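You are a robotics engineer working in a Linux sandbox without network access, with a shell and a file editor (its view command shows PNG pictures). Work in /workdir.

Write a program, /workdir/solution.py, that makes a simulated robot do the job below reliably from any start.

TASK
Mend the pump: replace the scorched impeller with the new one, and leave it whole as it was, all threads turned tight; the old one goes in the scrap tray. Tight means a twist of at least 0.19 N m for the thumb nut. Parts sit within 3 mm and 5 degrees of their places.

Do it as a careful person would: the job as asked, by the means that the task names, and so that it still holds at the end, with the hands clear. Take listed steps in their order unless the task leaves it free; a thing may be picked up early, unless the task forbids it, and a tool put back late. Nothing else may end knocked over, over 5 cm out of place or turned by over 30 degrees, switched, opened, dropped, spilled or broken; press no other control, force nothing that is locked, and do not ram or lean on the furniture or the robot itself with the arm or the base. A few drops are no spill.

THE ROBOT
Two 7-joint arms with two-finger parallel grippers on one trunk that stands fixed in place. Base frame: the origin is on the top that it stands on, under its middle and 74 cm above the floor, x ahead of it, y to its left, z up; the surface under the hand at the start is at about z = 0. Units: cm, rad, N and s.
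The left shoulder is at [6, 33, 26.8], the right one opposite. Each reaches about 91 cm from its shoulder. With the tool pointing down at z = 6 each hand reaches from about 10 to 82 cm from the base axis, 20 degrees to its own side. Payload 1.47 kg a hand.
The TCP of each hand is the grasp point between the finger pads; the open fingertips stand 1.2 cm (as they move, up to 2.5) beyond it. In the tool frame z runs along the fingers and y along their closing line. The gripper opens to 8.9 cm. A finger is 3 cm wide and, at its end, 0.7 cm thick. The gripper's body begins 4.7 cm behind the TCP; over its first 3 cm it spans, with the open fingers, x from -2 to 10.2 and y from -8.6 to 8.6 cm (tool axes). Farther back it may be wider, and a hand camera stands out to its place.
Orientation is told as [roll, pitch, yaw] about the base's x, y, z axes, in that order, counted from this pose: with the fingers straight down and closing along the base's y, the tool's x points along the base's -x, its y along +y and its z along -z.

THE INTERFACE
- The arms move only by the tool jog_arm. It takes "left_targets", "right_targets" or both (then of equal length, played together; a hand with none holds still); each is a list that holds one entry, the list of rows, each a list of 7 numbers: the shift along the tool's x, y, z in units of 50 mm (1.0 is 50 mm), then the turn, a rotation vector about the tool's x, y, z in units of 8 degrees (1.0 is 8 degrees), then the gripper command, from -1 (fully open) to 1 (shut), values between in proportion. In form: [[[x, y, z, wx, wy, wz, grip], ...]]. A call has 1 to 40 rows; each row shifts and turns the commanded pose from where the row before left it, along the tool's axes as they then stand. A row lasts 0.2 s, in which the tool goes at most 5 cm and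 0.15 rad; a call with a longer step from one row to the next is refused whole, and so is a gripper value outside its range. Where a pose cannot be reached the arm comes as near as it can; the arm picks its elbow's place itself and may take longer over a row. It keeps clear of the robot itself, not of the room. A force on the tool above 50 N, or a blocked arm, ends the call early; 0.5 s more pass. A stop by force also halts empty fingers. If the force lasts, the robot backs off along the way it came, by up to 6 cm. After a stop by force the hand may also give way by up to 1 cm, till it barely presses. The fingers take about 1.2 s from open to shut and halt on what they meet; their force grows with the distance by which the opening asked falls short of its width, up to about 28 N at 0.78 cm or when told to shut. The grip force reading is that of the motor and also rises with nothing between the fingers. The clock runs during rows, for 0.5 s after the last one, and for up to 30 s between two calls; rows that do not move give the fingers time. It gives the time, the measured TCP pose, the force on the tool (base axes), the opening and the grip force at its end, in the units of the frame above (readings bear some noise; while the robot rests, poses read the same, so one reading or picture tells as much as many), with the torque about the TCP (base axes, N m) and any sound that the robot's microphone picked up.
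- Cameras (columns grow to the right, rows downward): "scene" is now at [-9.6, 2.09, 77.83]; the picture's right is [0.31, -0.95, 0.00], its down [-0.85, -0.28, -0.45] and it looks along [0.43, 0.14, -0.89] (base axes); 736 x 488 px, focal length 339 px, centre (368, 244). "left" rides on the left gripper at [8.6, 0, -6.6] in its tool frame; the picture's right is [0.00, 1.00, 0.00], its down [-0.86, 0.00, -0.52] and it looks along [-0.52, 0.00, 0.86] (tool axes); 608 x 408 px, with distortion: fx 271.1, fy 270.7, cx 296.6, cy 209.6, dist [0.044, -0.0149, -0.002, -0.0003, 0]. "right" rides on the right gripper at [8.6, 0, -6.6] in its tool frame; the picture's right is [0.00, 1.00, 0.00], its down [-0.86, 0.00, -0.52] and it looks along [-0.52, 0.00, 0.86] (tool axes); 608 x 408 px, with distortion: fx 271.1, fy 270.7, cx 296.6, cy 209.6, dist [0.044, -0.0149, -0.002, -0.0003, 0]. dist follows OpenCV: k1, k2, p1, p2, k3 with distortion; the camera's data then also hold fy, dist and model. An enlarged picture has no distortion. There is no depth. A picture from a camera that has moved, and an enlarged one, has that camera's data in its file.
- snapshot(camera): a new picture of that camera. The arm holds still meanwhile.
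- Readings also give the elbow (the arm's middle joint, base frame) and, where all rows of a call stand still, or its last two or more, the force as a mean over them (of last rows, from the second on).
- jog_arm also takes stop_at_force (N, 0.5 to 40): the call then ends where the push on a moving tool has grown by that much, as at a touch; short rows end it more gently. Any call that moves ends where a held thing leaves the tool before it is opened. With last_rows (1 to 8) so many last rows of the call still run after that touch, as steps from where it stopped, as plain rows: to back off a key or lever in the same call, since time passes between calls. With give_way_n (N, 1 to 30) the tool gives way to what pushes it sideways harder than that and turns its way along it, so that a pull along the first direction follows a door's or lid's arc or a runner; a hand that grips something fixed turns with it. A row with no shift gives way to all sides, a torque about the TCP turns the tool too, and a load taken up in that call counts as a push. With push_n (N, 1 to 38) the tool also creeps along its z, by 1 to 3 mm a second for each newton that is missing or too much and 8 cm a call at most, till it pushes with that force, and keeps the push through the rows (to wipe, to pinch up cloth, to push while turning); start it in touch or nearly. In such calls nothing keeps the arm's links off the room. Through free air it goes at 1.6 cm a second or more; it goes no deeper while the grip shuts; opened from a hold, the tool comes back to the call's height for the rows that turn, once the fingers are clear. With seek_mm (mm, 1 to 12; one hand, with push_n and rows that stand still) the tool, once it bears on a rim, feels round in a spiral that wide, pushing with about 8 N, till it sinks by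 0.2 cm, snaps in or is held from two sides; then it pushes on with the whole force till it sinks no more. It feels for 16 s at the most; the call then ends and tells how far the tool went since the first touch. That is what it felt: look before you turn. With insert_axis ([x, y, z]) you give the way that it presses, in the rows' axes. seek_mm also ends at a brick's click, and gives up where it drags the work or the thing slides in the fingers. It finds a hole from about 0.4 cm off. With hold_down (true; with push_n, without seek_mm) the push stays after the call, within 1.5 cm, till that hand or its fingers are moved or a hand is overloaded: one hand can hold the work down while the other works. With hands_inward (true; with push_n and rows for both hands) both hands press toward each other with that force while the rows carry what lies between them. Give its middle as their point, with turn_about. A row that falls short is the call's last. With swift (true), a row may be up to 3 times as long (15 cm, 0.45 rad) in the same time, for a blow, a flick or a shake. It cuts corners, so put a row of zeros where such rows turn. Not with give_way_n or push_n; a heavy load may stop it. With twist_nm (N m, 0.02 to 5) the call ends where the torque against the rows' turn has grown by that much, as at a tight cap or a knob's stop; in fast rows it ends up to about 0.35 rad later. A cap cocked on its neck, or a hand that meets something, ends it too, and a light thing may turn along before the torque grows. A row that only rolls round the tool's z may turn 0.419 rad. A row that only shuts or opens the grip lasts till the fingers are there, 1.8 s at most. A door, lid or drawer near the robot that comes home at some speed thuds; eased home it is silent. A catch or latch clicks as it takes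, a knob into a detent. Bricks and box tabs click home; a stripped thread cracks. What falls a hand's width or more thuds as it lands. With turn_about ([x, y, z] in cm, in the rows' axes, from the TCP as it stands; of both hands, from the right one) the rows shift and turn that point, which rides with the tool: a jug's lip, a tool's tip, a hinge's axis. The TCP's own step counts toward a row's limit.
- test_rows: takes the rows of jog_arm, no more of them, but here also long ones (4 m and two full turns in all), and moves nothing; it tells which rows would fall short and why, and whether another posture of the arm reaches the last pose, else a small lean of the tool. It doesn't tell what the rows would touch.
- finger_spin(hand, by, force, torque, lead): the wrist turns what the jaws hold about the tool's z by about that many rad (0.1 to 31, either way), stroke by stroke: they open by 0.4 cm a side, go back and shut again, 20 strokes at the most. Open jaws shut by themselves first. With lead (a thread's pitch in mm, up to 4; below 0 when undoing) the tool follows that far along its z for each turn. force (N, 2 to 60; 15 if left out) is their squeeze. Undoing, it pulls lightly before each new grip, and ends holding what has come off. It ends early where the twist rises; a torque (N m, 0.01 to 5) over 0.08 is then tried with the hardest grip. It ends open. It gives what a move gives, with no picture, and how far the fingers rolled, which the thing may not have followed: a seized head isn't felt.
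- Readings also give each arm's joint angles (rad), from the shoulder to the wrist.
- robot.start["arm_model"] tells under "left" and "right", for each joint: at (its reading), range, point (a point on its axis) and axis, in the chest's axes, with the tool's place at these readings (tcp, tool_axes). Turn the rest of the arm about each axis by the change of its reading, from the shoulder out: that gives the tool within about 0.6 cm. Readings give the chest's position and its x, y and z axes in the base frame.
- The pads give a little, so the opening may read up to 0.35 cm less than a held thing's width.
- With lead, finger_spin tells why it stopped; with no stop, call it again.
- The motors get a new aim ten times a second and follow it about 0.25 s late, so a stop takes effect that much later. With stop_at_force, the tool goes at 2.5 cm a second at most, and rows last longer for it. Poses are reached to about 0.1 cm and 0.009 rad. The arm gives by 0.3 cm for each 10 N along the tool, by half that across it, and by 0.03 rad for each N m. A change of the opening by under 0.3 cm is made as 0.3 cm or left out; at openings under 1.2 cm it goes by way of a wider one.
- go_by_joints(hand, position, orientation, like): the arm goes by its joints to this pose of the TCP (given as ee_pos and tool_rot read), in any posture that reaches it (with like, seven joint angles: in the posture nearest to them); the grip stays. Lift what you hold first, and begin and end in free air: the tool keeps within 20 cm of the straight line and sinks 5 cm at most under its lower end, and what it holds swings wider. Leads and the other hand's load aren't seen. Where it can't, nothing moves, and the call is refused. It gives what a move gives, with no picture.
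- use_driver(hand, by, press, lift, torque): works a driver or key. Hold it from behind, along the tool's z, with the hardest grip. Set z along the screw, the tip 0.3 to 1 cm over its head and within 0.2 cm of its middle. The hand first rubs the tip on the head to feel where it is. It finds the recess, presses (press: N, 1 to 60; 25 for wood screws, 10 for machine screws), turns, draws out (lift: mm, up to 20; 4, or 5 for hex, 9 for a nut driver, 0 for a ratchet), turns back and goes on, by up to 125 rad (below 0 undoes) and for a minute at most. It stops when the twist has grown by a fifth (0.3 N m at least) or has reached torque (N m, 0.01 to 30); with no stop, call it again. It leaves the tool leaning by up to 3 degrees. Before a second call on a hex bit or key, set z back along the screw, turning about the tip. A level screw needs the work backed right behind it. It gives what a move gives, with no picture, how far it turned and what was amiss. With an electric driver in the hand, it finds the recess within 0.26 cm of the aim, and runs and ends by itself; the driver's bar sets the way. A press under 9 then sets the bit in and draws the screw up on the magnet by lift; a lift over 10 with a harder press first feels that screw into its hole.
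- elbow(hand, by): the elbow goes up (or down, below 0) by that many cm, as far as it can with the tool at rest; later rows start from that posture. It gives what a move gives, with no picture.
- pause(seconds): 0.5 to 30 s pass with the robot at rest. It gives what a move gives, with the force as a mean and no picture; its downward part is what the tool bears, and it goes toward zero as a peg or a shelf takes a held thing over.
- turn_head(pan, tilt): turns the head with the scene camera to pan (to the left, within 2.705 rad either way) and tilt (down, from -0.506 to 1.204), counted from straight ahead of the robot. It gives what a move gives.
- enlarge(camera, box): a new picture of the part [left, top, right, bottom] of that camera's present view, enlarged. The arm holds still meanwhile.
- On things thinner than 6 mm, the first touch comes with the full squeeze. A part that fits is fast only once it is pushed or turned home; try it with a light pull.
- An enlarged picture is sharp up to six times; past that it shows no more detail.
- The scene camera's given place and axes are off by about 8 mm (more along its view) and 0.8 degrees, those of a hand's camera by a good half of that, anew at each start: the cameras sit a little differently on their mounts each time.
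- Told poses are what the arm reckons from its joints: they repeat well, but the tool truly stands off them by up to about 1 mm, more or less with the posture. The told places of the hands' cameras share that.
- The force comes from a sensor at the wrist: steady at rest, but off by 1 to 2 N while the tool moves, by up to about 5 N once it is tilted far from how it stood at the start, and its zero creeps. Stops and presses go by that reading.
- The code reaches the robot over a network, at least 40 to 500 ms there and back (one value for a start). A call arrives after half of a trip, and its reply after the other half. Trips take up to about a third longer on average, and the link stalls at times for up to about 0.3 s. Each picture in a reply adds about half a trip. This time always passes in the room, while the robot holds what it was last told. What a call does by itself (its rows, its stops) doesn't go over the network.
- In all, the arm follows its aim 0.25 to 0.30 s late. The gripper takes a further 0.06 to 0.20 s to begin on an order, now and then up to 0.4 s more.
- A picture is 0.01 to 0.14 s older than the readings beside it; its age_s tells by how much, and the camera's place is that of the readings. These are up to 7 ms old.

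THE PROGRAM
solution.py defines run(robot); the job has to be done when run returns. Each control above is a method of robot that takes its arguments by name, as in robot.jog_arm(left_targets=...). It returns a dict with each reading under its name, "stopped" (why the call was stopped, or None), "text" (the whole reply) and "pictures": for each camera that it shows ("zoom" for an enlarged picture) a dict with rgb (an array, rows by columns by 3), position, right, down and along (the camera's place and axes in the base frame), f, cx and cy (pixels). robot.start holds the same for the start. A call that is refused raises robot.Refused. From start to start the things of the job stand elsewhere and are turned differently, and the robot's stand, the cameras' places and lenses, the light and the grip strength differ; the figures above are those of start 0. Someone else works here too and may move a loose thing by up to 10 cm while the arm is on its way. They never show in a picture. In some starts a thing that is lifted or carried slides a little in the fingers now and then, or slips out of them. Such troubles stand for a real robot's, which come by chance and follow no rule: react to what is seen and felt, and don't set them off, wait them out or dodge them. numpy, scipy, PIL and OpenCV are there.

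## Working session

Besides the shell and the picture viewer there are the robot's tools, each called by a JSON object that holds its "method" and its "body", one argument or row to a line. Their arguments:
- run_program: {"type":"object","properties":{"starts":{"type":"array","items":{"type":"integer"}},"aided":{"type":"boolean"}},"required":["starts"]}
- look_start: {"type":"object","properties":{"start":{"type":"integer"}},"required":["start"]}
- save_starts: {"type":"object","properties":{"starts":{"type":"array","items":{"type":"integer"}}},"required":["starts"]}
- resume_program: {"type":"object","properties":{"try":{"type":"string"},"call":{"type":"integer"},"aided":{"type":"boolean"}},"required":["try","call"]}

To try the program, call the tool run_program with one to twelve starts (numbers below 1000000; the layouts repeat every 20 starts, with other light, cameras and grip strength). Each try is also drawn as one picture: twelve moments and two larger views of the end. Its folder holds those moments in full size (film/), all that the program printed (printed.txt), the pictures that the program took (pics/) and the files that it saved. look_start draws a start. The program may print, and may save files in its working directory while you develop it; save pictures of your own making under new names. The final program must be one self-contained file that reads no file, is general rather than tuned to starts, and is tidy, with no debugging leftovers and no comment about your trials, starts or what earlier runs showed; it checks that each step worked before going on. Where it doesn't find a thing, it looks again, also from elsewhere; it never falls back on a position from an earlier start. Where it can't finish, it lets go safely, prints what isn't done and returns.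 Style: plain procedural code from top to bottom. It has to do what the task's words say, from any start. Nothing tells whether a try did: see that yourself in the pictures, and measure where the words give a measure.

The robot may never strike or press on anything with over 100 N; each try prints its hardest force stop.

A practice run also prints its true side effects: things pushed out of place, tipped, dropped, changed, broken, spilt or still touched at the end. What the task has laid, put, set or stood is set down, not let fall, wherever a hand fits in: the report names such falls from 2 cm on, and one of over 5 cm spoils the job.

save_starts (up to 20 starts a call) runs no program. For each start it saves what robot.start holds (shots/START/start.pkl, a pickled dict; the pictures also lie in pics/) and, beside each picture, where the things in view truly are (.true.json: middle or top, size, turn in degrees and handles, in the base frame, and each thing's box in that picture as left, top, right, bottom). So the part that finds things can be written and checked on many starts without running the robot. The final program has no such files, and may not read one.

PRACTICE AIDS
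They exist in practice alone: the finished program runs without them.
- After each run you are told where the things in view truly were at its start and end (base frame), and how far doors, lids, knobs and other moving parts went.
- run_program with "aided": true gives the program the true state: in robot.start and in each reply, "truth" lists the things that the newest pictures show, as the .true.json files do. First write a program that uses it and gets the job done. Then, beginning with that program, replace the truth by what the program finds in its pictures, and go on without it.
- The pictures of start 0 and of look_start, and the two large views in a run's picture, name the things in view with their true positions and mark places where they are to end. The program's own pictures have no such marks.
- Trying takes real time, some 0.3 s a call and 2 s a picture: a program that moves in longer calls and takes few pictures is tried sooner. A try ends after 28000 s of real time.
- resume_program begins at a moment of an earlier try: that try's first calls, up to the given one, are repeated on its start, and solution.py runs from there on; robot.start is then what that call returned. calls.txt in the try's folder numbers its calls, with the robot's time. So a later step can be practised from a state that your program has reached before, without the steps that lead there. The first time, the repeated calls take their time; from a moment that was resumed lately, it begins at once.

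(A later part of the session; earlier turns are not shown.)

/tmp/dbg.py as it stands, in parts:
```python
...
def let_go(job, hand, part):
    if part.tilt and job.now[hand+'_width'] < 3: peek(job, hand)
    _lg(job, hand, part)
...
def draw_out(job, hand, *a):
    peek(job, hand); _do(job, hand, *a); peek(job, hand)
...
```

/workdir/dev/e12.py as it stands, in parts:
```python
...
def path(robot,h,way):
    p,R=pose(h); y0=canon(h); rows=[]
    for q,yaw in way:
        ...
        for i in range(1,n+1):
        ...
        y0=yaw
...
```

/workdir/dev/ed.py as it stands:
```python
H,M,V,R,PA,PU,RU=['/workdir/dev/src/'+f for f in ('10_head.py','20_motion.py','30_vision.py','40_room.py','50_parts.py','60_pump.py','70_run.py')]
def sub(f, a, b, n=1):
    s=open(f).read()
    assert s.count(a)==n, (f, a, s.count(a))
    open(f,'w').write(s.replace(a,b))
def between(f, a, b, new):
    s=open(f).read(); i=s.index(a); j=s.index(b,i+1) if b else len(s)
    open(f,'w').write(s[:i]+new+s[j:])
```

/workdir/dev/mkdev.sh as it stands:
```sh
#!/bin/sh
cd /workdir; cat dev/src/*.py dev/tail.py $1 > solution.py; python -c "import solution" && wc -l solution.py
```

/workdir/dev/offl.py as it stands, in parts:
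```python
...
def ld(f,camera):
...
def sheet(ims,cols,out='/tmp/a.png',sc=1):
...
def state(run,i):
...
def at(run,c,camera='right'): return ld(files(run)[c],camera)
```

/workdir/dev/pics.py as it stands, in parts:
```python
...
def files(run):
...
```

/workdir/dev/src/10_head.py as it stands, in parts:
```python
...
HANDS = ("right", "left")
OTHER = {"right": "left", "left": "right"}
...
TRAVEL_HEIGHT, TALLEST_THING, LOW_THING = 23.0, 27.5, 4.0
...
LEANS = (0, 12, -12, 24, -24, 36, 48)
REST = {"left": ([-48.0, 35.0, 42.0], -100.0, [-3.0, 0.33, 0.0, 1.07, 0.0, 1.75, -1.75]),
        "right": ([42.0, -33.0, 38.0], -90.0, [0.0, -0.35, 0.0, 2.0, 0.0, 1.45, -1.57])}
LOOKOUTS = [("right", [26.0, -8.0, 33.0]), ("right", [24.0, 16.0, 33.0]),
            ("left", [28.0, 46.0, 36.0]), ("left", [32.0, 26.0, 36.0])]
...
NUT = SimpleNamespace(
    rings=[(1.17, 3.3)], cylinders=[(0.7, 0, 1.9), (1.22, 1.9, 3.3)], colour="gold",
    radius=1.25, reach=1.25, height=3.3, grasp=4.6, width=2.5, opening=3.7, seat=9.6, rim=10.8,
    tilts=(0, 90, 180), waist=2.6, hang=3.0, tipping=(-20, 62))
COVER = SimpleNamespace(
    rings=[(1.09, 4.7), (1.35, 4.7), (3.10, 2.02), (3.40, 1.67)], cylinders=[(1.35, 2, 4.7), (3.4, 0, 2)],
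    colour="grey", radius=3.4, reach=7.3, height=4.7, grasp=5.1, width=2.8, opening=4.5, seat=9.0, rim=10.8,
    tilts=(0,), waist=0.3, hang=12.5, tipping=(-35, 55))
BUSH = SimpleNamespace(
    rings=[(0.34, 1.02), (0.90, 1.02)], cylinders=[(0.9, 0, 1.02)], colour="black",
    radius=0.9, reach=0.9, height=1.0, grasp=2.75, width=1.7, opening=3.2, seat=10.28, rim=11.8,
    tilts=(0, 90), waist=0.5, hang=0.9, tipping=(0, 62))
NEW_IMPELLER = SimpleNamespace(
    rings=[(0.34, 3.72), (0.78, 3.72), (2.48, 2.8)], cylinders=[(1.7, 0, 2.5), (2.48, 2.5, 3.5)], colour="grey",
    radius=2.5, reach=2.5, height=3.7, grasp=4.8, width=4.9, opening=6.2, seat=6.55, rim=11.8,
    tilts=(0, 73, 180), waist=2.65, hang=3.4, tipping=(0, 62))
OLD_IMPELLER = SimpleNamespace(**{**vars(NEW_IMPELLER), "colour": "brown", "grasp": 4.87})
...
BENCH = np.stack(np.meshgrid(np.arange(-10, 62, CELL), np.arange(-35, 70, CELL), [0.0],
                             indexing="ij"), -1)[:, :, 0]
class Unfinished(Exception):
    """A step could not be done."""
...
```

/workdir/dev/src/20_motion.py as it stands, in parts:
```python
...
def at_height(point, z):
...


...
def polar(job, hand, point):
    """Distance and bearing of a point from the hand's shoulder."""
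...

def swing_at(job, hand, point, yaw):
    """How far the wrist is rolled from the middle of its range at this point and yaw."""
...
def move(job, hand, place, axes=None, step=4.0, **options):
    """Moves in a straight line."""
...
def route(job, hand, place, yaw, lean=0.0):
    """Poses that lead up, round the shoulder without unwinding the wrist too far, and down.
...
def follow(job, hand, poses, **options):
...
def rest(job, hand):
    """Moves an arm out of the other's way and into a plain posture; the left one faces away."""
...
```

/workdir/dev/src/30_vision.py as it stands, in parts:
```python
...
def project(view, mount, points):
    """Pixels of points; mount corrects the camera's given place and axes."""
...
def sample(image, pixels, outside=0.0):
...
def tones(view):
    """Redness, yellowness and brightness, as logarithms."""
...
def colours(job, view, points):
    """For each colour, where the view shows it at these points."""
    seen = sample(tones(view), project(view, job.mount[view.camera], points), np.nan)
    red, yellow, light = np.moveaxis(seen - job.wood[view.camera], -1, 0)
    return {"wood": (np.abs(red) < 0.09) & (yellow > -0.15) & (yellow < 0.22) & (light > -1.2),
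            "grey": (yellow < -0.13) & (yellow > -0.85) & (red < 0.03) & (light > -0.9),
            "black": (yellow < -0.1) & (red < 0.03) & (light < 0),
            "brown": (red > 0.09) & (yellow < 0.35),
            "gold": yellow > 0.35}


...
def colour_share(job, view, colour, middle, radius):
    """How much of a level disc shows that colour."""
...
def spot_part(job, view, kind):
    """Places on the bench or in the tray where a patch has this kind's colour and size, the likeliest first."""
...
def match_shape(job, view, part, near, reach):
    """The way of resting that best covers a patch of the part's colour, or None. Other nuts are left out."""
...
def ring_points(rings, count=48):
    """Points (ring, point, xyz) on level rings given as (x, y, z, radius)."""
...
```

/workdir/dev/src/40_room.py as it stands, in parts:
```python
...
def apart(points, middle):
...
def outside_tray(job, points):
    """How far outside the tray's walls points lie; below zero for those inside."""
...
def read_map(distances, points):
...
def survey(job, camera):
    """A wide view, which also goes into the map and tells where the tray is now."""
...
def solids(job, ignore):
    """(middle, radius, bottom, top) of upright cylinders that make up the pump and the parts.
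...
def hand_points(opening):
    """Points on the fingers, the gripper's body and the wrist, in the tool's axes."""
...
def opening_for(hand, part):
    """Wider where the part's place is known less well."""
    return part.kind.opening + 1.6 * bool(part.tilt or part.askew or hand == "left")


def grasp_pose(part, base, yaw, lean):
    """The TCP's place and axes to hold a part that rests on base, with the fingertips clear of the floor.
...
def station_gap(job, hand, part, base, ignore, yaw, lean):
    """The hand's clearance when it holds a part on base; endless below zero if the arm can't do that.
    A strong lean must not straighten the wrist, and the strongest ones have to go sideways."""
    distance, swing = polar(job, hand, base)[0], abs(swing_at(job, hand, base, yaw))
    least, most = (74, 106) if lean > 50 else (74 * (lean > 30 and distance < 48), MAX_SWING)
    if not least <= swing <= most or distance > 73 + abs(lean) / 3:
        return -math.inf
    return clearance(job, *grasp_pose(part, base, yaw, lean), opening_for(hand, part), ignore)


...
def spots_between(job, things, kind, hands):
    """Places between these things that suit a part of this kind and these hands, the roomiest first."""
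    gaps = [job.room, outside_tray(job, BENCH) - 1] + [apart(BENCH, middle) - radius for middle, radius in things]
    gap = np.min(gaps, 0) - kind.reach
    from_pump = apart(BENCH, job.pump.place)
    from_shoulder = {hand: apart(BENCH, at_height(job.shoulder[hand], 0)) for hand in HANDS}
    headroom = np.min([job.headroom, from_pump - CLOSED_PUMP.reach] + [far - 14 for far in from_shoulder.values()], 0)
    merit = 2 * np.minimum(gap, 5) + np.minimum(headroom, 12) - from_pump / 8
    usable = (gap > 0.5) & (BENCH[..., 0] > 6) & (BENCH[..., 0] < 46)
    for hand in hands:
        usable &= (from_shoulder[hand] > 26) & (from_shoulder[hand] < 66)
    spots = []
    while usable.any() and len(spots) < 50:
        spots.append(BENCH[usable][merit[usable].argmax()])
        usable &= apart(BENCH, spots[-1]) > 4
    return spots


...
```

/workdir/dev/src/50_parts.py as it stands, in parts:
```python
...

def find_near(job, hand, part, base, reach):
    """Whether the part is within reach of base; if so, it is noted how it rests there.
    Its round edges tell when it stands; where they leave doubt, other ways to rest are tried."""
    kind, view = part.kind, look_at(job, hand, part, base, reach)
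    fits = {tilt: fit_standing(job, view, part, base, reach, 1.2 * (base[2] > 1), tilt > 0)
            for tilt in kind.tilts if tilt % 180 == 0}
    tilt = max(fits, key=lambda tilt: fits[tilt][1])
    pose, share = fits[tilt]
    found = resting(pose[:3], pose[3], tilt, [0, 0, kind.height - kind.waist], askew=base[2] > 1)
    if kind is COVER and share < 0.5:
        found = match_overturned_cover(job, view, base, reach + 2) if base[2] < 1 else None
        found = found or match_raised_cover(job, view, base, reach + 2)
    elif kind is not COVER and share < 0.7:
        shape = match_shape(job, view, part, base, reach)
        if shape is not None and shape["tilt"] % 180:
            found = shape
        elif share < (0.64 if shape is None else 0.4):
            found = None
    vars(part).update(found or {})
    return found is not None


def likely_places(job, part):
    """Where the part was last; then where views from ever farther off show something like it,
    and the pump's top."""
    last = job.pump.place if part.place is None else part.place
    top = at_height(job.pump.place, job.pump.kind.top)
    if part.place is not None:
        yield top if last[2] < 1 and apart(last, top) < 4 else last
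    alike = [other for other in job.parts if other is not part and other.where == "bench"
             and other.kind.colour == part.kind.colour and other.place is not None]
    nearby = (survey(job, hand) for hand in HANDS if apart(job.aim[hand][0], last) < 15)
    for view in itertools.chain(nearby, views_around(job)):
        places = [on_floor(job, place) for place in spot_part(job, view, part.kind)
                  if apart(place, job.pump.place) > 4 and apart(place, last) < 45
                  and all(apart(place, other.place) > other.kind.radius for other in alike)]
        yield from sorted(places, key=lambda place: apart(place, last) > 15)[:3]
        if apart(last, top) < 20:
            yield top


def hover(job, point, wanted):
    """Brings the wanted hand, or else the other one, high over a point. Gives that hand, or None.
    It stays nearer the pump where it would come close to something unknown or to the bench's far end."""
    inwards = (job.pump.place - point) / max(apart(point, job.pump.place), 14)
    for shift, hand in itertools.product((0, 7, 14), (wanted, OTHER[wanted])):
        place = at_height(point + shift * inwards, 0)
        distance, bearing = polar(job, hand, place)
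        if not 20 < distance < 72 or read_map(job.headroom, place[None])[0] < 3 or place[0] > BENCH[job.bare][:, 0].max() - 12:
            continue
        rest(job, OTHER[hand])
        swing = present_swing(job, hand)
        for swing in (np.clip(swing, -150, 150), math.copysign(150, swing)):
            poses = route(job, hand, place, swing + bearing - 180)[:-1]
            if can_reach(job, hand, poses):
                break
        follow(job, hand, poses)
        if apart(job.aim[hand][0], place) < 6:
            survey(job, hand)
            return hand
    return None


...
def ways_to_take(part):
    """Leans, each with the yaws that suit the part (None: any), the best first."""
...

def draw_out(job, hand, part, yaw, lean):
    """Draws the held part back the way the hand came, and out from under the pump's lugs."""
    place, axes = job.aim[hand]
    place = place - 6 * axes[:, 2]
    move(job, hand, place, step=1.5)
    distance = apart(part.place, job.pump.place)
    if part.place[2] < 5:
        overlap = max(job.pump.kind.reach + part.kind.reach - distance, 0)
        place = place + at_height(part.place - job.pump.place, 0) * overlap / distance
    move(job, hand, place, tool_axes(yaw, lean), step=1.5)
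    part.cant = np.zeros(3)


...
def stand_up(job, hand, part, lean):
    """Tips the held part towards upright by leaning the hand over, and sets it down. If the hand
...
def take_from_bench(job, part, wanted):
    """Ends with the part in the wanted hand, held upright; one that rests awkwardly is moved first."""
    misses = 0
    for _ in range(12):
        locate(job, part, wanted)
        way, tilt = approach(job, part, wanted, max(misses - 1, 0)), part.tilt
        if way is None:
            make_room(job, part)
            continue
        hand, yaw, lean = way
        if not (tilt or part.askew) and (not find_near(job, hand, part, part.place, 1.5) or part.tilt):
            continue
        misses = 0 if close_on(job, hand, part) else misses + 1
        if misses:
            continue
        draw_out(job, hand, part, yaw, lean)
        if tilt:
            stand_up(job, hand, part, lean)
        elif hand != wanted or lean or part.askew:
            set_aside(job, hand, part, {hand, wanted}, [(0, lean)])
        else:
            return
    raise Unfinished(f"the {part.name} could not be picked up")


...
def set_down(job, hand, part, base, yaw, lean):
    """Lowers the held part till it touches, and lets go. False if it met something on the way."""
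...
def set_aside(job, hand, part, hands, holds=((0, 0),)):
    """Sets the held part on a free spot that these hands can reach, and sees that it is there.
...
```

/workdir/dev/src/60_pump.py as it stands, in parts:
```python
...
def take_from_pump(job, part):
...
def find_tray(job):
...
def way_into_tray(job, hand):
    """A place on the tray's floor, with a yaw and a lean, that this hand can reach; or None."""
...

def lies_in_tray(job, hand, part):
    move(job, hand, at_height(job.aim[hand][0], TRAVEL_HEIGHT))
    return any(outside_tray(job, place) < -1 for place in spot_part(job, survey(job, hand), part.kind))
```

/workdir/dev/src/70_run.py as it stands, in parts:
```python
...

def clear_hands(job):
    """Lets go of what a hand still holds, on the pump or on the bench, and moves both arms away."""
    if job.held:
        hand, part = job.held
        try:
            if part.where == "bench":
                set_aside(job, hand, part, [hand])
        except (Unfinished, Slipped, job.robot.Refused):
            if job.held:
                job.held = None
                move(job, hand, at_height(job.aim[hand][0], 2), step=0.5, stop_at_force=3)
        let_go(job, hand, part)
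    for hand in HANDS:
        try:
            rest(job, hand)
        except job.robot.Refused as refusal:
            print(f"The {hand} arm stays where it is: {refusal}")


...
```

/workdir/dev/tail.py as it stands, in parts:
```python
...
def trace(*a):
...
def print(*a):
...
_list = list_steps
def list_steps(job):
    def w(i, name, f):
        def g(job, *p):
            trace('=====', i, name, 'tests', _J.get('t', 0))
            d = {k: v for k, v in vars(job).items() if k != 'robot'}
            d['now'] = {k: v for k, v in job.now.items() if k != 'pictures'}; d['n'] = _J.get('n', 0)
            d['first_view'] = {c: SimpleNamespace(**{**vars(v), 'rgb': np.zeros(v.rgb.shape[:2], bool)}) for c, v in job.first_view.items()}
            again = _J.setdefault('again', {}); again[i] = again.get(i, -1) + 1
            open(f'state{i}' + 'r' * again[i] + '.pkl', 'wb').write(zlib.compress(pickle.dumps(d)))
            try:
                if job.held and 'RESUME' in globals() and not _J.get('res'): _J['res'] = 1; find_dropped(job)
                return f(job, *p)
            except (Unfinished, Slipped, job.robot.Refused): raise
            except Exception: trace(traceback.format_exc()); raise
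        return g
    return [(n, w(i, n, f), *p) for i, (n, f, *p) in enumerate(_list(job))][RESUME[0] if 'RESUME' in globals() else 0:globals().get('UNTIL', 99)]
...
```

View /tmp/a.png

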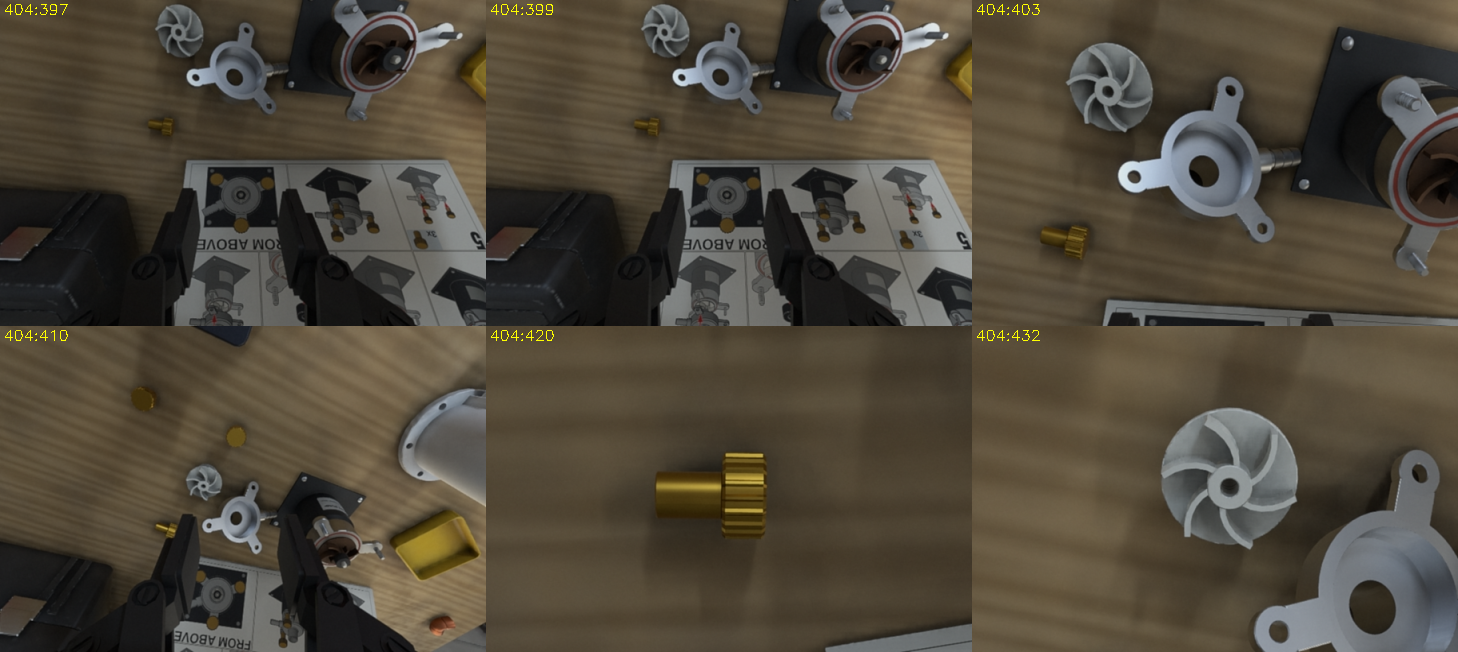

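```bash
cd /workdir/dev; cat > /tmp/t.py <<'E'
exec(open('/workdir/dev/offl.py').read())
job=state('043_start404','4r')
for part in job.parts:
    part.kind = next(k for k in (NUT, COVER, BUSH, NEW_IMPELLER, OLD_IMPELLER) if k.colour == part.kind.colour and k.seat == part.kind.seat)
c=job.cover; print(c.place,c.yaw,c.tilt,c.waist,c.cant, job.pump.place,[ (p.name,p.place) for p in job.parts if p.where=='bench'])
def gaps(place,axes,opening,ignore):
    way = [place - back * axes[:, 2] + [0, 0, up] for back, up in ((0, 0), (3, 0), (6, 0), (6, 3), (6, 6), (6, 9))]
    points = np.concatenate([point + hand_points(opening) @ axes.T for point in way]); z=points[:,2]
    tall = read_map(job.headroom, points)[z < TALLEST_THING]
    return tall.min(), np.maximum(read_map(job.room, points), z - LOW_THING).min(), min((np.max([apart(points, middle) - radius, bottom - z, z - top], 0).min(),tuple(np.round(middle[:2]))) for middle, radius, bottom, top in solids(job, ignore))
for hand in HANDS:
  for lean,yaws in ways_to_take(c):
    for yaw in yaws:
        p,a=grasp_pose(c,c.place,yaw,lean)
        print(hand,lean,round(yaw),round(swing_at(job,hand,c.place,yaw)),round(station_gap(job,hand,c,c.place,c,yaw,lean),2),gaps(p,a,6.1,c) if hand=='right' else '')
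E
python /tmp/t.py | sed 's/np.float..//g'; ./L 043_start404 | tail -8
```

```text
[26.66 10.79  0.  ] 117.96718439558887 138 [ 1.14 -5.04  6.92] [ 0.24 -0.45 -0.  ] [23.43 23.08  0.  ] [('first thumb nut', array([15.78, -5.96,  0.  ])), ('second thumb nut', array([15.86,  5.56, -0.  ])), ('third thumb nut', array([32.31,  8.36,  0.  ])), ('cover', array([26.66, 10.79,  0.  ])), ('new impeller', array([24.25,  3.5 ,  0.  ]))]
right -35 118 -127 -0.42 ((7.362875303922184), (8.431493825032591), ((-0.4163579378520401), ((24.0), (4.0))))
right 0 118 -127 0.07 ((9.271356645655025), (9.805894386213527), ((0.06771546978569187), ((24.0), (4.0))))
right 0 298 53 0.07 ((9.271356645655025), (9.805894386213527), ((0.06771546978569276), ((24.0), (4.0))))
right 12 118 -127 -0.17 ((7.5954085084971315), (10.032128389927921), ((-0.1727951774977381), ((24.0), (4.0))))
right 12 298 53 -0.17 ((8.75175754238493), (9.350884815807005), ((-0.1727951774977372), ((24.0), (4.0))))
right -12 118 -127 -0.17 ((8.75175754238493), (9.350884815807005), ((-0.1727951774977381), ((24.0), (4.0))))
right -12 298 53 -0.17 ((7.5954085084971315), (10.032128389927923), ((-0.1727951774977381), ((24.0), (4.0))))
right 24 118 -127 -0.34 ((7.537118450542571), (9.618947929653716), ((-0.3377477687283186), ((24.0), (4.0))))
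right 24 298 53 -0.34 ((8.08114839474015), (8.858257099936557), ((-0.3377477687283177), ((24.0), (4.0))))
right -24 118 -127 -0.34 ((8.08114839474015), (8.858257099936557), ((-0.3377477687283186), ((24.0), (4.0))))
right -24 298 53 -0.34 ((7.537118450542571), (9.618947929653716), ((-0.3377477687283177), ((24.0), (4.0))))
right 36 118 -127 -0.42 ((8.348815578817511), (9.739042013379088), ((-0.4199330841389166), ((24.0), (4.0))))
right 36 298 53 -0.42 ((7.292187280278249), (8.39485783458903), ((-0.4199330841389166), ((24.0), (4.0))))
right 48 118 -127 -0.42 ((0.4143174466342636), (9.584929329012622), ((-0.41575923107719426), ((24.0), (4.0))))
right 48 298 53 -0.42 ((5.9609375), (7.9482173444257445), ((-0.41575923107719426), ((24.0), (4.0))))
left -35 118 -15 -0.42 
left 0 118 -15 0.07 
left 0 298 165 -inf 
left 12 118 -15 -0.17 
left 12 298 165 -inf 
left -12 118 -15 -0.17 
left -12 298 165 -inf 
left 24 118 -15 -0.34 
left 24 298 165 -inf 
left -24 118 -15 -0.34 
left -24 298 165 -inf 
left 36 118 -15 -inf 
left 36 298 165 -inf 
left 48 118 -15 -inf 
left 48 298 165 -inf 
[420 622s] shape 0.9 (90, 265, array([35.8 , 1.56, 0. ]))
[424 625s] sight cover [ 28.15 11.01 0. 178.62] 0.28 0.82
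[424 625s] overturned cover [ 26.68 10.74 4.46 85.78 57.88 124.88] 0.85
[428 632s] sight second nut [15.92 5.58 0. -0. ] 0.71 1.0
[428 632s] sight second nut down [16.49 5.76 0. -0. ] 0.26 0.82
[432 635s] sight new impeller [23.76 3.83 0. -0. ] 0.95 1.0
[432 635s] sight new impeller down [23.78 3.83 -0. -0. ] 0.46 1.0
[432 635s] PRINT Stopped: no hand can get at the cover. Not done: take off the cover; take off the thrust bush; lay the old impeller in the 
```

```bash
cd /workdir/runs; for d in $(ls -d 0[2-4]*); do if [ -f $d/log.txt ] && ! grep -q RESUME= $d/solution.py; then awk -v d=$d '/INJECT/{inj=1} /SLIP at/{s=$0} /has slipped/{ if(!inj) print d, s, $5,$6,$7; inj=0}' $d/log.txt; fi; done | sed -E 's/ +/ /g' | cut -c1-120 | tail -50
```

```text
034_start203 thrust bush has
034_start203 first thumb nut
034_start205 cover has slipped
034_start205 first thumb nut
034_start212 first thumb nut
035_start201 [145 235s] SLIP at [30.55 1.72 22.97] width 0.0 second thumb nut
035_start209 [362 645s] SLIP at [27.09 -0.47 20.64] width 0.0 first thumb nut
035_start209 [382 670s] SLIP at [27.23 -2.79 20.48] width 0.0 first thumb nut
035_start209 [396 685s] SLIP at [27.31 -3.53 7.6 ] width 2.38 first thumb nut
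035_start307 [234 430s] SLIP at [35.41 -0.53 5.32] width 2.96 cover has slipped
035_start314 [246 416s] SLIP at [40.1 -8.77 22.94] width 0.0 thrust bush has
037_start201 [145 235s] SLIP at [38.79 -3.81 13.69] width 0.0 second thumb nut
037_start201 [187 301s] SLIP at [ 22.35 -11.16 8.34] width 0.0 second thumb nut
037_start201 [287 453s] SLIP at [30.07 -3.86 18.29] width 0.0 cover has slipped
037_start304 [309 556s] SLIP at [33.97 41.34 34.59] width 2.92 old impeller has
037_start307 [423 848s] SLIP at [28.01 -6.49 19.74] width 0.0 third thumb nut
037_start314 [352 590s] SLIP at [ 41.99 -10.75 18.29] width 0.0 first thumb nut
038_start401 [520 748s] SLIP at [27.32 -1.41 19.77] width 0.0 first thumb nut
038_start409 [155 268s] SLIP at [25.55 3.67 16.57] width 0.0 second thumb nut
038_start409 [438 713s] SLIP at [-45.97 42.22 41.39] width 3.92 old impeller has
038_start410 [255 470s] SLIP at [ 34.37 -19.44 18.24] width 0.0 third thumb nut
039_start201 [227 368s] SLIP at [32.68 -7.28 18.35] width 0.0 cover has slipped
039_start304 [285 504s] SLIP at [23.74 22.95 13.8 ] width 1.52 old impeller has
039_start304 [322 575s] SLIP at [43.79 3.61 34.7 ] width 0.8 old impeller has
039_start304 [387 702s] SLIP at [24.31 8.43 18.74] width 1.65 new impeller has
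039_start304 [704 1363s] SLIP at [23.09 3.67 19.53] width 0.0 third thumb nut
039_start500 [278 466s] SLIP at [21.44 7.05 19.34] width 1.94 new impeller has
039_start509 [367 701s] SLIP at [ 32.96 -18.37 18.56] width 0.0 cover has slipped
039_start509 [419 807s] SLIP at [28.52 8.13 20.15] width 0.0 cover has slipped
039_start513 [225 378s] SLIP at [18.55 8.1 17.05] width 0.0 cover has slipped
040_start401 [213 330s] SLIP at [24.9 -0.82 19.71] width 0.0 third thumb nut
040_start401 [611 949s] SLIP at [14.98 10.55 10.78] width 3.15 new impeller has
040_start401 [765 1210s] SLIP at [30.09 -1.63 19.8 ] width 0.0 second thumb nut
040_start406 [91 167s] SLIP at [28.46 -6.55 19.73] width 0.0 first thumb nut
040_start406 [245 398s] SLIP at [ 35.49 -28.55 10.62] width 0.0 first thumb nut
040_start406 [312 526s] SLIP at [ 29.12 -15.45 11.29] width 0.0 first thumb nut
040_start410 [272 481s] SLIP at [ 37.75 -20.52 11.11] width 0.0 cover has slipped
043_start400 [81 133s] SLIP at [ 31.74 -29.21 19.76] width 0.0 first thumb nut
043_start406 [372 655s] SLIP at [37.74 11.63 5.37] width 0.0 thrust bush has
043_start406 [408 708s] SLIP at [23.45 2.95 14.36] width 3.2 old impeller has
043_start406 [518 884s] SLIP at [35.34 18.25 10.59] width 0.0 first thumb nut
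043_start406 [567 965s] SLIP at [ 25.25 -16.29 19.66] width 0.0 first thumb nut
043_start406 [753 1342s] SLIP at [32.6 -1.91 26.59] width 0.0 third thumb nut
043_start409 [318 535s] SLIP at [28.52 8.05 17.74] width 2.44 old impeller has
043_start409 [414 682s] SLIP at [ 35.31 -23.37 18.31] width 2.64 old impeller has
043_start409 [649 910s] SLIP at [44.16 21.61 30.71] width 2.87 old impeller has
043_start409 [678 941s] SLIP at [28.08 33.96 18.16] width 3.45 old impeller has
```

```bash
cd /workdir/dev; cat > /tmp/t.py <<'E'
exec(open('/workdir/dev/offl.py').read())
import re
# light of the bush's top relative to the wood, for all accepted sightings in normal and stress runs
for d in sorted(glob.glob('/workdir/runs/039*')+glob.glob('/workdir/runs/043*')+glob.glob('/workdir/runs/038*')):
    run=d.split('/')[-1]
    sts=sorted(glob.glob(d+'/state*.pkl'),key=lambda f:__import__('os').path.getmtime(f))
    job=max((SimpleNamespace(**pickle.loads(zlib.decompress(open(f,'rb').read()))) for f in sts),key=lambda j:j.n)
    F=files(run); out=[]
    for l in open(d+'/log.txt'):
        m=re.match(r'\[(\d+) \d+s\] sight thrust bush\s+\[(.*?)\] (\S+) (\S+)',l)
        if m and float(m[3])>0.6 and float(m[4])>0.25 and int(m[1]) in F:
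            p=np.array(m[2].split(),float)[:3]; v=ld(F[int(m[1])],'right')
            if abs(p[2]-round(p[2]))>0.01 and p[2]<5: v.camera='left'
            if v.camera not in job.wood: continue
            pts=ring_points([(*(p+[0,0,1]),0.63*s) for s in (0.4,0.7,1.0)],24)
            seen=sample(tones(v),project(v,job.mount[v.camera],pts),np.nan)-job.wood[v.camera]
            out.append(f'{m[1]}{v.camera[0]}:{np.percentile(seen[...,2],40):.1f}')
    print(run,*out)
E
python /tmp/t.py
```

```text
038_start400
038_start401 259r:-0.7 271r:-0.7 388r:-0.8 391r:-1.0 406r:-0.8 409r:-0.8 412r:-0.7 427r:-0.8 430r:-0.7 433r:-1.1 446r:-1.0
038_start402 278r:-0.5 290r:-1.0 571r:-0.7 574r:-0.9 589r:-0.7 592r:-0.8 595r:-0.8 629r:-0.5 632r:-0.5 635r:-0.6 649r:-0.7
038_start403 274r:-0.7 290r:-0.8 293r:-0.8 296r:-1.0 308r:-0.8
038_start404
038_start405
038_start406
038_start407 236r:-0.7 248r:-0.8 410r:-0.7 413r:-0.8 428r:-0.7 431r:-0.8 434r:-0.7 449r:-0.6
038_start408
038_start409 306r:-0.8 322r:-0.9 325r:-1.0 328r:-0.9 344r:-0.9 347r:-1.0 350r:-0.7 362r:-0.7
038_start410 300r:-0.9
038_start411 341r:-0.7 353r:-0.8 592r:-0.8 595r:-0.9 610r:-0.8 613r:-0.8 616r:-0.8 631r:-0.8 634r:-0.8 637r:-0.8 652r:-0.9
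039_start201 277r:-0.7 289r:-0.8 346r:-0.8 349r:-0.8
039_start304 256r:-0.7 268r:-0.8 478r:-0.8 481r:-0.8 496r:-0.8
039_start500 236r:-0.6 248r:-0.9 353r:-0.8 356r:-0.8 372r:-0.7
039_start501 235r:-0.8 247r:-1.0 289r:-0.8 292r:-1.1 307r:-0.7
039_start503 236r:-0.9 248r:-0.9 290r:-0.7 293r:-1.0 308r:-0.7
039_start504 256r:-0.5 268r:-0.9 391r:-0.8 394r:-0.7 409r:-0.7
039_start505 266r:-1.0 278r:-1.0 352r:-0.9 355r:-0.9 369r:-0.8
039_start509 235r:-0.7 247r:-1.1 336r:-1.0 339r:-1.1 354r:-0.7
039_start513 248r:-0.9 260r:-0.9 338r:-0.8 341r:-0.7 353r:-1.0 356r:-1.1 372r:-0.6
039_start518 240r:-0.8 252r:-0.8 333r:-0.6 336r:-0.8 350r:-0.7
043_start400 293r:-1.0 306r:-0.8
043_start403 277r:-0.8 295r:-0.3 299r:-0.3 320r:0.1 396r:-0.1 411r:-0.2 460r:-0.1 474r:-0.2 523r:-0.1 537r:-0.3 550r:-0.0 557l:-0.2 643r:-0.9
043_start404
043_start406 283r:-0.5 323r:-0.6 327r:-0.9 354l:-0.5 358l:-0.5 362l:-0.7 378r:-0.8 382r:-0.8 386r:-0.9 400r:-1.0 462r:-0.8 466r:-0.9 482r:-0.6
043_start408 302r:-0.7 315r:-1.0
043_start409 297r:-0.8 310r:-1.0
043_start410 273r:-0.9 308r:-0.0 344r:-0.1 352r:-0.1 360r:-0.2 368r:-0.1 376r:-0.0 384r:-0.1 392r:-0.2 406r:-0.1 414r:-0.1 428r:-0.1 436r:-0.1 455r:-0.1 462l:-0.1 570r:-0.1 585r:-0.1 600r:-0.0 614r:-0.0 629r:-0.1 644r:-0.1 659r:-0.1 674r:-0.0 689r:-0.0 704r:-0.0 719r:-0.1 734r:-0.1
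043_start411 398r:-0.8 420r:0.6 424r:0.6 432r:0.5 440r:0.6 448r:0.5 456r:0.5 464r:0.5 472r:0.6 480r:0.5 488r:0.6 496r:0.6 504r:0.6 512r:0.5
```

```bash
cd /workdir/dev; cat > /tmp/t.py <<'E'
exec(open('/workdir/dev/offl.py').read())
import re,os
_col=colours
TH=[0]
def colours(job,view,points):
    seen = sample(tones(view), project(view, job.mount[view.camera], points), np.nan)
    red, yellow, light = np.moveaxis(seen - job.wood[view.camera], -1, 0)
    c=_col(job,view,points); c['black']=(yellow < -0.1) & (red < 0.03) & (light < TH[0]); return c
res={}
for d in sorted(glob.glob('/workdir/runs/039*')+glob.glob('/workdir/runs/038*')):
    run=d.split('/')[-1]
    if not os.path.exists(d+'/state8.pkl'): continue
    a,b=state(run,6),state(run,8); F=files(run)
    for c in [c for c in F if a.n<c<b.n]:
        v=ld(F[c],'right')
        if v.origin[2]>70: v.camera='scene'
        elif v.f>320: continue
        if v.camera=='right' and 'left' in b.wood: continue
        px=project(v,b.mount[v.camera],a.bush.place)
        if not (10<px[0]<v.rgb.shape[1]-10 and 10<px[1]<v.rgb.shape[0]-10): continue
        row=[]
        for t in (0,-0.25,-0.4):
            TH[0]=t; P=spot_part(b,v,BUSH)
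            k=[i for i,p in enumerate(P) if apart(p,a.bush.place)<2]
            row.append((k[0] if k else -1,len(P)))
        print(run,c,v.camera,row)
E
python /tmp/t.py
```

```text
038_start401 281 right [(0, 10), (0, 9), (0, 7)]
038_start401 288 right [(0, 10), (0, 10), (0, 7)]
038_start401 321 right [(-1, 13), (-1, 12), (-1, 12)]
038_start401 334 scene [(1, 42), (1, 43), (1, 12)]
038_start401 346 right [(1, 14), (1, 12), (4, 10)]
038_start401 356 scene [(1, 44), (1, 65), (2, 16)]
038_start402 347 scene [(0, 19), (1, 15), (0, 13)]
038_start402 423 scene [(2, 21), (1, 15), (0, 13)]
038_start402 482 scene [(2, 26), (3, 18), (2, 15)]
038_start402 499 scene [(1, 19), (1, 14), (1, 13)]
038_start402 520 scene [(0, 19), (0, 15), (0, 15)]
038_start407 258 right [(0, 6), (0, 6), (0, 6)]
038_start407 265 right [(0, 6), (0, 5), (0, 5)]
038_start407 283 right [(0, 6), (0, 5), (2, 5)]
038_start407 296 scene [(0, 21), (1, 16), (0, 14)]
038_start407 308 right [(0, 8), (0, 6), (4, 6)]
038_start407 318 scene [(1, 23), (2, 17), (2, 16)]
038_start407 344 right [(0, 8), (0, 7), (0, 7)]
038_start407 357 scene [(0, 22), (1, 18), (0, 17)]
038_start407 369 right [(0, 7), (0, 5), (4, 6)]
038_start407 379 scene [(0, 22), (2, 17), (1, 17)]
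038_start411 387 scene [(0, 12), (0, 10), (0, 9)]
038_start411 412 scene [(0, 13), (0, 14), (0, 11)]
038_start411 465 scene [(0, 18), (0, 13), (0, 11)]
038_start411 501 scene [(0, 15), (0, 17), (0, 13)]
038_start411 523 scene [(-1, 21), (-1, 19), (-1, 15)]
038_start411 560 scene [(3, 19), (5, 17), (3, 14)]
039_start201 321 right [(0, 12), (0, 9), (1, 8)]
039_start304 269 scene [(2, 18), (2, 17), (1, 14)]
039_start304 298 scene [(0, 17), (0, 15), (0, 12)]
039_start304 342 scene [(0, 19), (0, 14), (0, 11)]
039_start304 407 scene [(0, 21), (0, 18), (1, 15)]
039_start304 426 scene [(0, 18), (0, 15), (0, 15)]
039_start304 445 scene [(0, 12), (0, 11), (0, 12)]
039_start500 258 right [(0, 9), (0, 9), (0, 8)]
039_start500 265 right [(0, 11), (0, 10), (0, 8)]
039_start500 287 right [(0, 12), (0, 7), (0, 7)]
039_start500 301 scene [(1, 26), (1, 20), (1, 18)]
039_start500 319 scene [(0, 21), (0, 17), (1, 15)]
039_start503 258 right [(0, 8), (0, 3), (0, 4)]
039_start503 265 right [(0, 8), (0, 4), (0, 4)]
039_start504 269 scene [(4, 14), (2, 14), (1, 14)]
039_start504 283 scene [(-1, 8), (-1, 5), (-1, 5)]
039_start505 279 scene [(4, 21), (3, 17), (0, 16)]
039_start505 293 scene [(0, 20), (1, 17), (0, 17)]
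039_start509 255 scene [(0, 23), (0, 18), (0, 16)]
039_start518 253 scene [(0, 13), (0, 11), (0, 10)]
039_start518 270 scene [(0, 18), (1, 14), (1, 13)]
```

```bash
cd /workdir/runs; grep -A1 -H "sight thrust bush" 0[34]*/log.txt | grep "shape.*(90" | cut -c1-120 | head -20
```

```text
040_start404/log.txt-[479 690s] shape 0.9 (90, 150, array([ 17.57, -12.06,   0.  ]))
040_start405/log.txt-[827 1249s] shape 0.86 (90, 5, array([23.47,  8.67,  0.  ]))
040_start405/log.txt-[831 1251s] shape 0.79 (90, 355, array([23.45,  8.58,  0.  ]))
040_start405/log.txt-[850 1280s] shape 0.93 (90, 120, array([32.25, -4.98,  0.  ]))
043_start403/log.txt-[595 1035s] shape 0.78 (90, 80, array([12.19, -7.58,  0.  ]))
043_start406/log.txt-[297 532s] shape 0.87 (90, 90, array([35.97, 11.16,  0.  ]))
043_start406/log.txt-[301 535s] shape 0.89 (90, 90, array([35.99, 11.17,  0.  ]))
043_start410/log.txt-[558 1001s] shape 0.86 (90, 10, array([ 23.79, -14.05,   0.  ]))
```

```bash
cd /workdir/dev; cat > /tmp/t.py <<'E'
exec(open('/workdir/dev/offl.py').read())
_col=colours
TH=[0]
def colours(job,view,points):
    seen = sample(tones(view), project(view, job.mount[view.camera], points), np.nan)
    red, yellow, light = np.moveaxis(seen - job.wood[view.camera], -1, 0)
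    c=_col(job,view,points); c['black']=(yellow < -0.1) & (red < 0.03) & (light < TH[0]); return c
ims=[]
for run,c,p in [('040_start404',479,(17.57,-12.06)),('040_start405',827,(23.47,8.67)),('040_start405',831,(23.47,8.67)),('040_start405',850,(32.25,-5)),('043_start403',595,(12.19,-7.58)),('043_start406',297,(36,11.16)),('043_start406',301,(36,11.16)),('043_start410',558,(23.8,-14))]:
    job=state(run,5); v=at(run,c); job.bush.kind=BUSH; ims.append(v.rgb.astype(np.uint8)); print(run,c,v.f)
    for t in (0,-0.25,-0.4):
        TH[0]=t; match_shape(job,v,job.bush,np.array([*p,0.]),2.5)
sheet(ims,4,sc=0.6)
E
python /tmp/t.py
```

```text
040_start404 479 1355.6
shape 0.9020356234096693 (90, 330, array([ 17.59, -12.07,   0.  ]))
shape 0.9020356234096693 (90, 330, array([ 17.59, -12.07,   0.  ]))
shape 0.9020356234096693 (90, 330, array([ 17.59, -12.07,   0.  ]))
040_start405 827 1366.4
shape 0.8695652173913043 (90, 5, array([23.47,  8.65,  0.  ]))
shape 0.8695652173913043 (90, 185, array([23.45,  8.65,  0.  ]))
shape 0.8726207906295754 (90, 5, array([23.47,  8.65,  0.  ]))
040_start405 831 1366.4
shape 0.7912234042553191 (90, 175, array([23.43,  8.59,  0.  ]))
shape 0.8038147138964578 (90, 180, array([23.45,  8.56,  0.  ]))
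shape 0.8208744710860366 (90, 180, array([23.45,  8.59,  0.  ]))
040_start405 850 1355.6
shape 0.9295426452410384 (90, 120, array([32.25, -5.  ,  0.  ]))
shape 0.9295426452410384 (90, 120, array([32.25, -5.  ,  0.  ]))
shape 0.9160493827160494 (90, 125, array([32.26, -4.99,  0.  ]))
043_start403 595 1355.6
shape 0.78 None
shape 0.78 None
shape 0.78 None
043_start406 297 1355.6
shape 0.8693259972489684 (90, 90, array([35.97, 11.15,  0.  ]))
shape 0.8679504814305364 (90, 270, array([35.97, 11.14,  0.  ]))
shape 0.8638239339752407 (90, 270, array([35.96, 11.14,  0.  ]))
043_start406 301 1366.4
shape 0.8685314685314686 (90, 85, array([35.99, 11.16,  0.  ]))
shape 0.8685314685314686 (90, 85, array([35.99, 11.16,  0.  ]))
shape 0.8685314685314686 (90, 85, array([35.99, 11.16,  0.  ]))
043_start410 558 1355.6
shape 0.78 None
shape 0.8564417177914111 (90, 10, array([ 23.16, -13.8 ,   0.  ]))
shape 0.8566176470588235 (90, 5, array([ 23.16, -13.79,   0.  ]))
```

View /tmp/a.png

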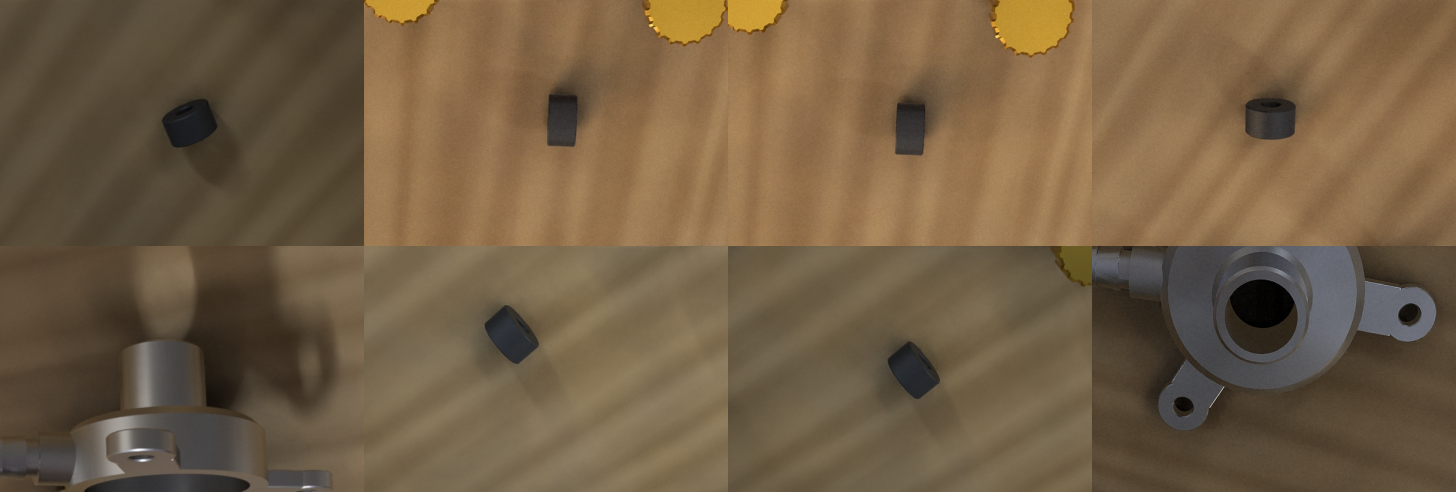

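```bash
cd /workdir/dev; cat > /tmp/e.py <<'E'
from ed import *
sub(V,'''    """For each colour, where the view shows it at these points."""
''','''    """For each colour, where the view shows it at these points. In a wide view, small black things blur."""
''')
sub(V,'(red < 0.03) & (light < 0),','(red < 0.03) & (light < (-0.4 if view.f > 600 else 0)),')
sub(PA,'''def find_near(''','''def is_another(job, part, place):
    """Whether another part is known to be there that could be taken for this one; any bore looks black."""
    return any(apart(place, other.place) < other.kind.radius for other in job.parts
               if other is not part and other.where == "bench" and other.place is not None
               and part.kind.colour in (other.kind.colour, "black"))


def find_near(''')
sub(PA,'''    vars(part).update(found or {})
    return found is not None
''','''    if found is None or (kind is BUSH and is_another(job, part, found["place"])):
        return False
    vars(part).update(found)
    return True
''')
sub(PA,'''    alike = [other for other in job.parts if other is not part and other.where == "bench"
             and other.kind.colour == part.kind.colour and other.place is not None]
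''','')
sub(PA,'''                  if apart(place, job.pump.place) > 4 and apart(place, last) < 45
                  and all(apart(place, other.place) > other.kind.radius for other in alike)]''',
'''                  if apart(place, job.pump.place) > 4 and apart(place, last) < 45 and not is_another(job, part, place)]''')
# left hand keeps away from the resting right arm
sub(H,'''LOOKOUTS =''','''LEAST_Y = {"left": -8.0, "right": -math.inf}
LOOKOUTS =''')
sub(H,'''REST = {''','''# Each arm's rest as place, yaw and joint angles. LEAST_Y keeps the left hand off the resting right arm.
REST = {''')
sub(PA,'''        if not 20 < distance < 72 or read_map(job.headroom, place[None])[0] < 3 or place[0] > BENCH[job.bare][:, 0].max() - 12:
            continue
''','''        if not 20 < distance < 72 or place[1] < LEAST_Y[hand]:
            continue
        if read_map(job.headroom, place[None])[0] < 3 or place[0] > BENCH[job.bare][:, 0].max() - 12:
            continue
''')
sub(R,'''    if not least <= swing <= most or distance > 73 + abs(lean) / 3:''','''    if not least <= swing <= most or distance > 73 + abs(lean) / 3 or base[1] < LEAST_Y[hand]:''')
sub(R,'''        usable &= (from_shoulder[hand] > 26) & (from_shoulder[hand] < 66)''','''        usable &= (from_shoulder[hand] > 26) & (from_shoulder[hand] < 66) & (BENCH[..., 1] > LEAST_Y[hand] + 3)''')
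sub(R,'''    """Wider where the part's place is known less well."""
    return part.kind.opening + 1.6 * bool(part.tilt or part.askew or hand == "left")''','''    """Wider where the part's place is known less well, but for the overturned cover's narrow ear."""
    if part.tilt and part.kind is COVER:
        return COVER.opening
    return part.kind.opening + 1.6 * bool(part.tilt or part.askew or hand == "left")''')
# the old impeller needn't stand upright
sub(PA,'''    """Ends with the part in the wanted hand, held upright; one that rests awkwardly is moved first."""''',
'''    """Ends with the part in the wanted hand. Unless it is scrap, it is held upright, so one that
    rests awkwardly is moved first."""''')
sub(PA,'''        draw_out(job, hand, part, yaw, lean)
        if tilt:
            stand_up(job, hand, part, lean)
        elif hand != wanted or lean or part.askew:
            set_aside(job, hand, part, {hand, wanted}, [(0, lean)])
        else:
            return
''','''        draw_out(job, hand, part, yaw, lean)
        if hand == wanted and (part is job.old or not (tilt or lean or part.askew)):
            part.askew |= lean != 0
            return
        if tilt and part is not job.old:
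            stand_up(job, hand, part, lean)
        else:
            set_aside(job, hand, part, {hand, wanted}, [(0, lean)])
''')
E
PYTHONPATH=. python /tmp/e.py; sed -n '/^def scrap/,/^def lies_in_tray/p' src/60_pump.py | head -5
```

```text
def scrap(job, part):
    """Lays the old impeller in the tray; what the right hand can't reach, the left one takes over."""
    if job.tray.place is None:
        find_tray(job)
    if part.where == "pump":
```

```bash
cd /workdir/dev; cat > /tmp/e.py <<'E'
from ed import *
between(PU,'def scrap(job, part):',None,'''def lies_in_tray(job, hand, part):
    """Looks into the tray from above, and notes it if the part is there."""
    move(job, hand, at_height(job.aim[hand][0], max(job.aim[hand][0][2], TRAVEL_HEIGHT)))
    if any(outside_tray(job, place) < -1 for place in spot_part(job, survey(job, hand), part.kind)):
        part.where = "tray"
    return part.where == "tray"


def scrap(job, part):
    """Lays the old impeller in the tray; what the right hand can't reach, the left one takes over.
    If it has slipped into the tray where no hand gets at it, it stays there."""
    if job.tray.place is None:
        find_tray(job)
    if part.where == "pump":
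        take_from_pump(job, part)
    wanted = "right" if polar(job, "right", job.tray.place)[0] < 60 else "left"
    for _ in range(6):
        if job.held is None:
            try:
                take_from_bench(job, part, wanted)
            except Unfinished:
                hand = job.held is None and hover(job, job.tray.place, wanted)
                if hand and lies_in_tray(job, hand, part):
                    return
                raise
        hand = job.held[0]
        way = way_into_tray(job, hand)
        if way is None:
            set_aside(job, hand, part, HANDS)
            wanted = OTHER[hand]
            continue
        base, yaw, lean = way
        follow(job, hand, route(job, hand, base, yaw, lean)[:-1])
        expected, view = job.tray.place, survey(job, hand)
        trace("tray", hand, way, job.tray.place, colour_share(job, view, "gold", base, 2.5))
        if apart(job.tray.place, expected) > 1.5:
            continue
        if colour_share(job, view, "gold", base, 2.5) < 0.8:
            set_aside(job, hand, part, HANDS)
            find_tray(job)
        elif set_down(job, hand, part, base, yaw, lean) and lies_in_tray(job, hand, part):
            return
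    raise Unfinished("the old impeller could not be laid in the tray")


''')
between(RU,'def clear_hands(job):','def list_steps','''def put_away(job, hand, part):
    """Sets the held part on a free spot or, where there is none, on whatever is under it."""
    try:
        set_aside(job, hand, part, [hand])
    except Unfinished:
        if job.held:
            move(job, hand, at_height(job.aim[hand][0], 2), step=0.5, stop_at_force=3)


def clear_hands(job):
    """Lets go of what a hand still holds, on the pump or on the bench, and moves both arms away."""
    troubles = Unfinished, Slipped, job.robot.Refused
    if job.held and job.held[1].where == "bench":
        with contextlib.suppress(*troubles):
            put_away(job, *job.held)
    if job.held:
        with contextlib.suppress(*troubles):
            let_go(job, *job.held)
    for hand in HANDS:
        try:
            rest(job, hand)
        except troubles as trouble:
            print(f"The {hand} arm stays where it is: {trouble}")


''')
E
PYTHONPATH=. python /tmp/e.py; ./mkdev.sh
```

```text
1681 solution.py
```

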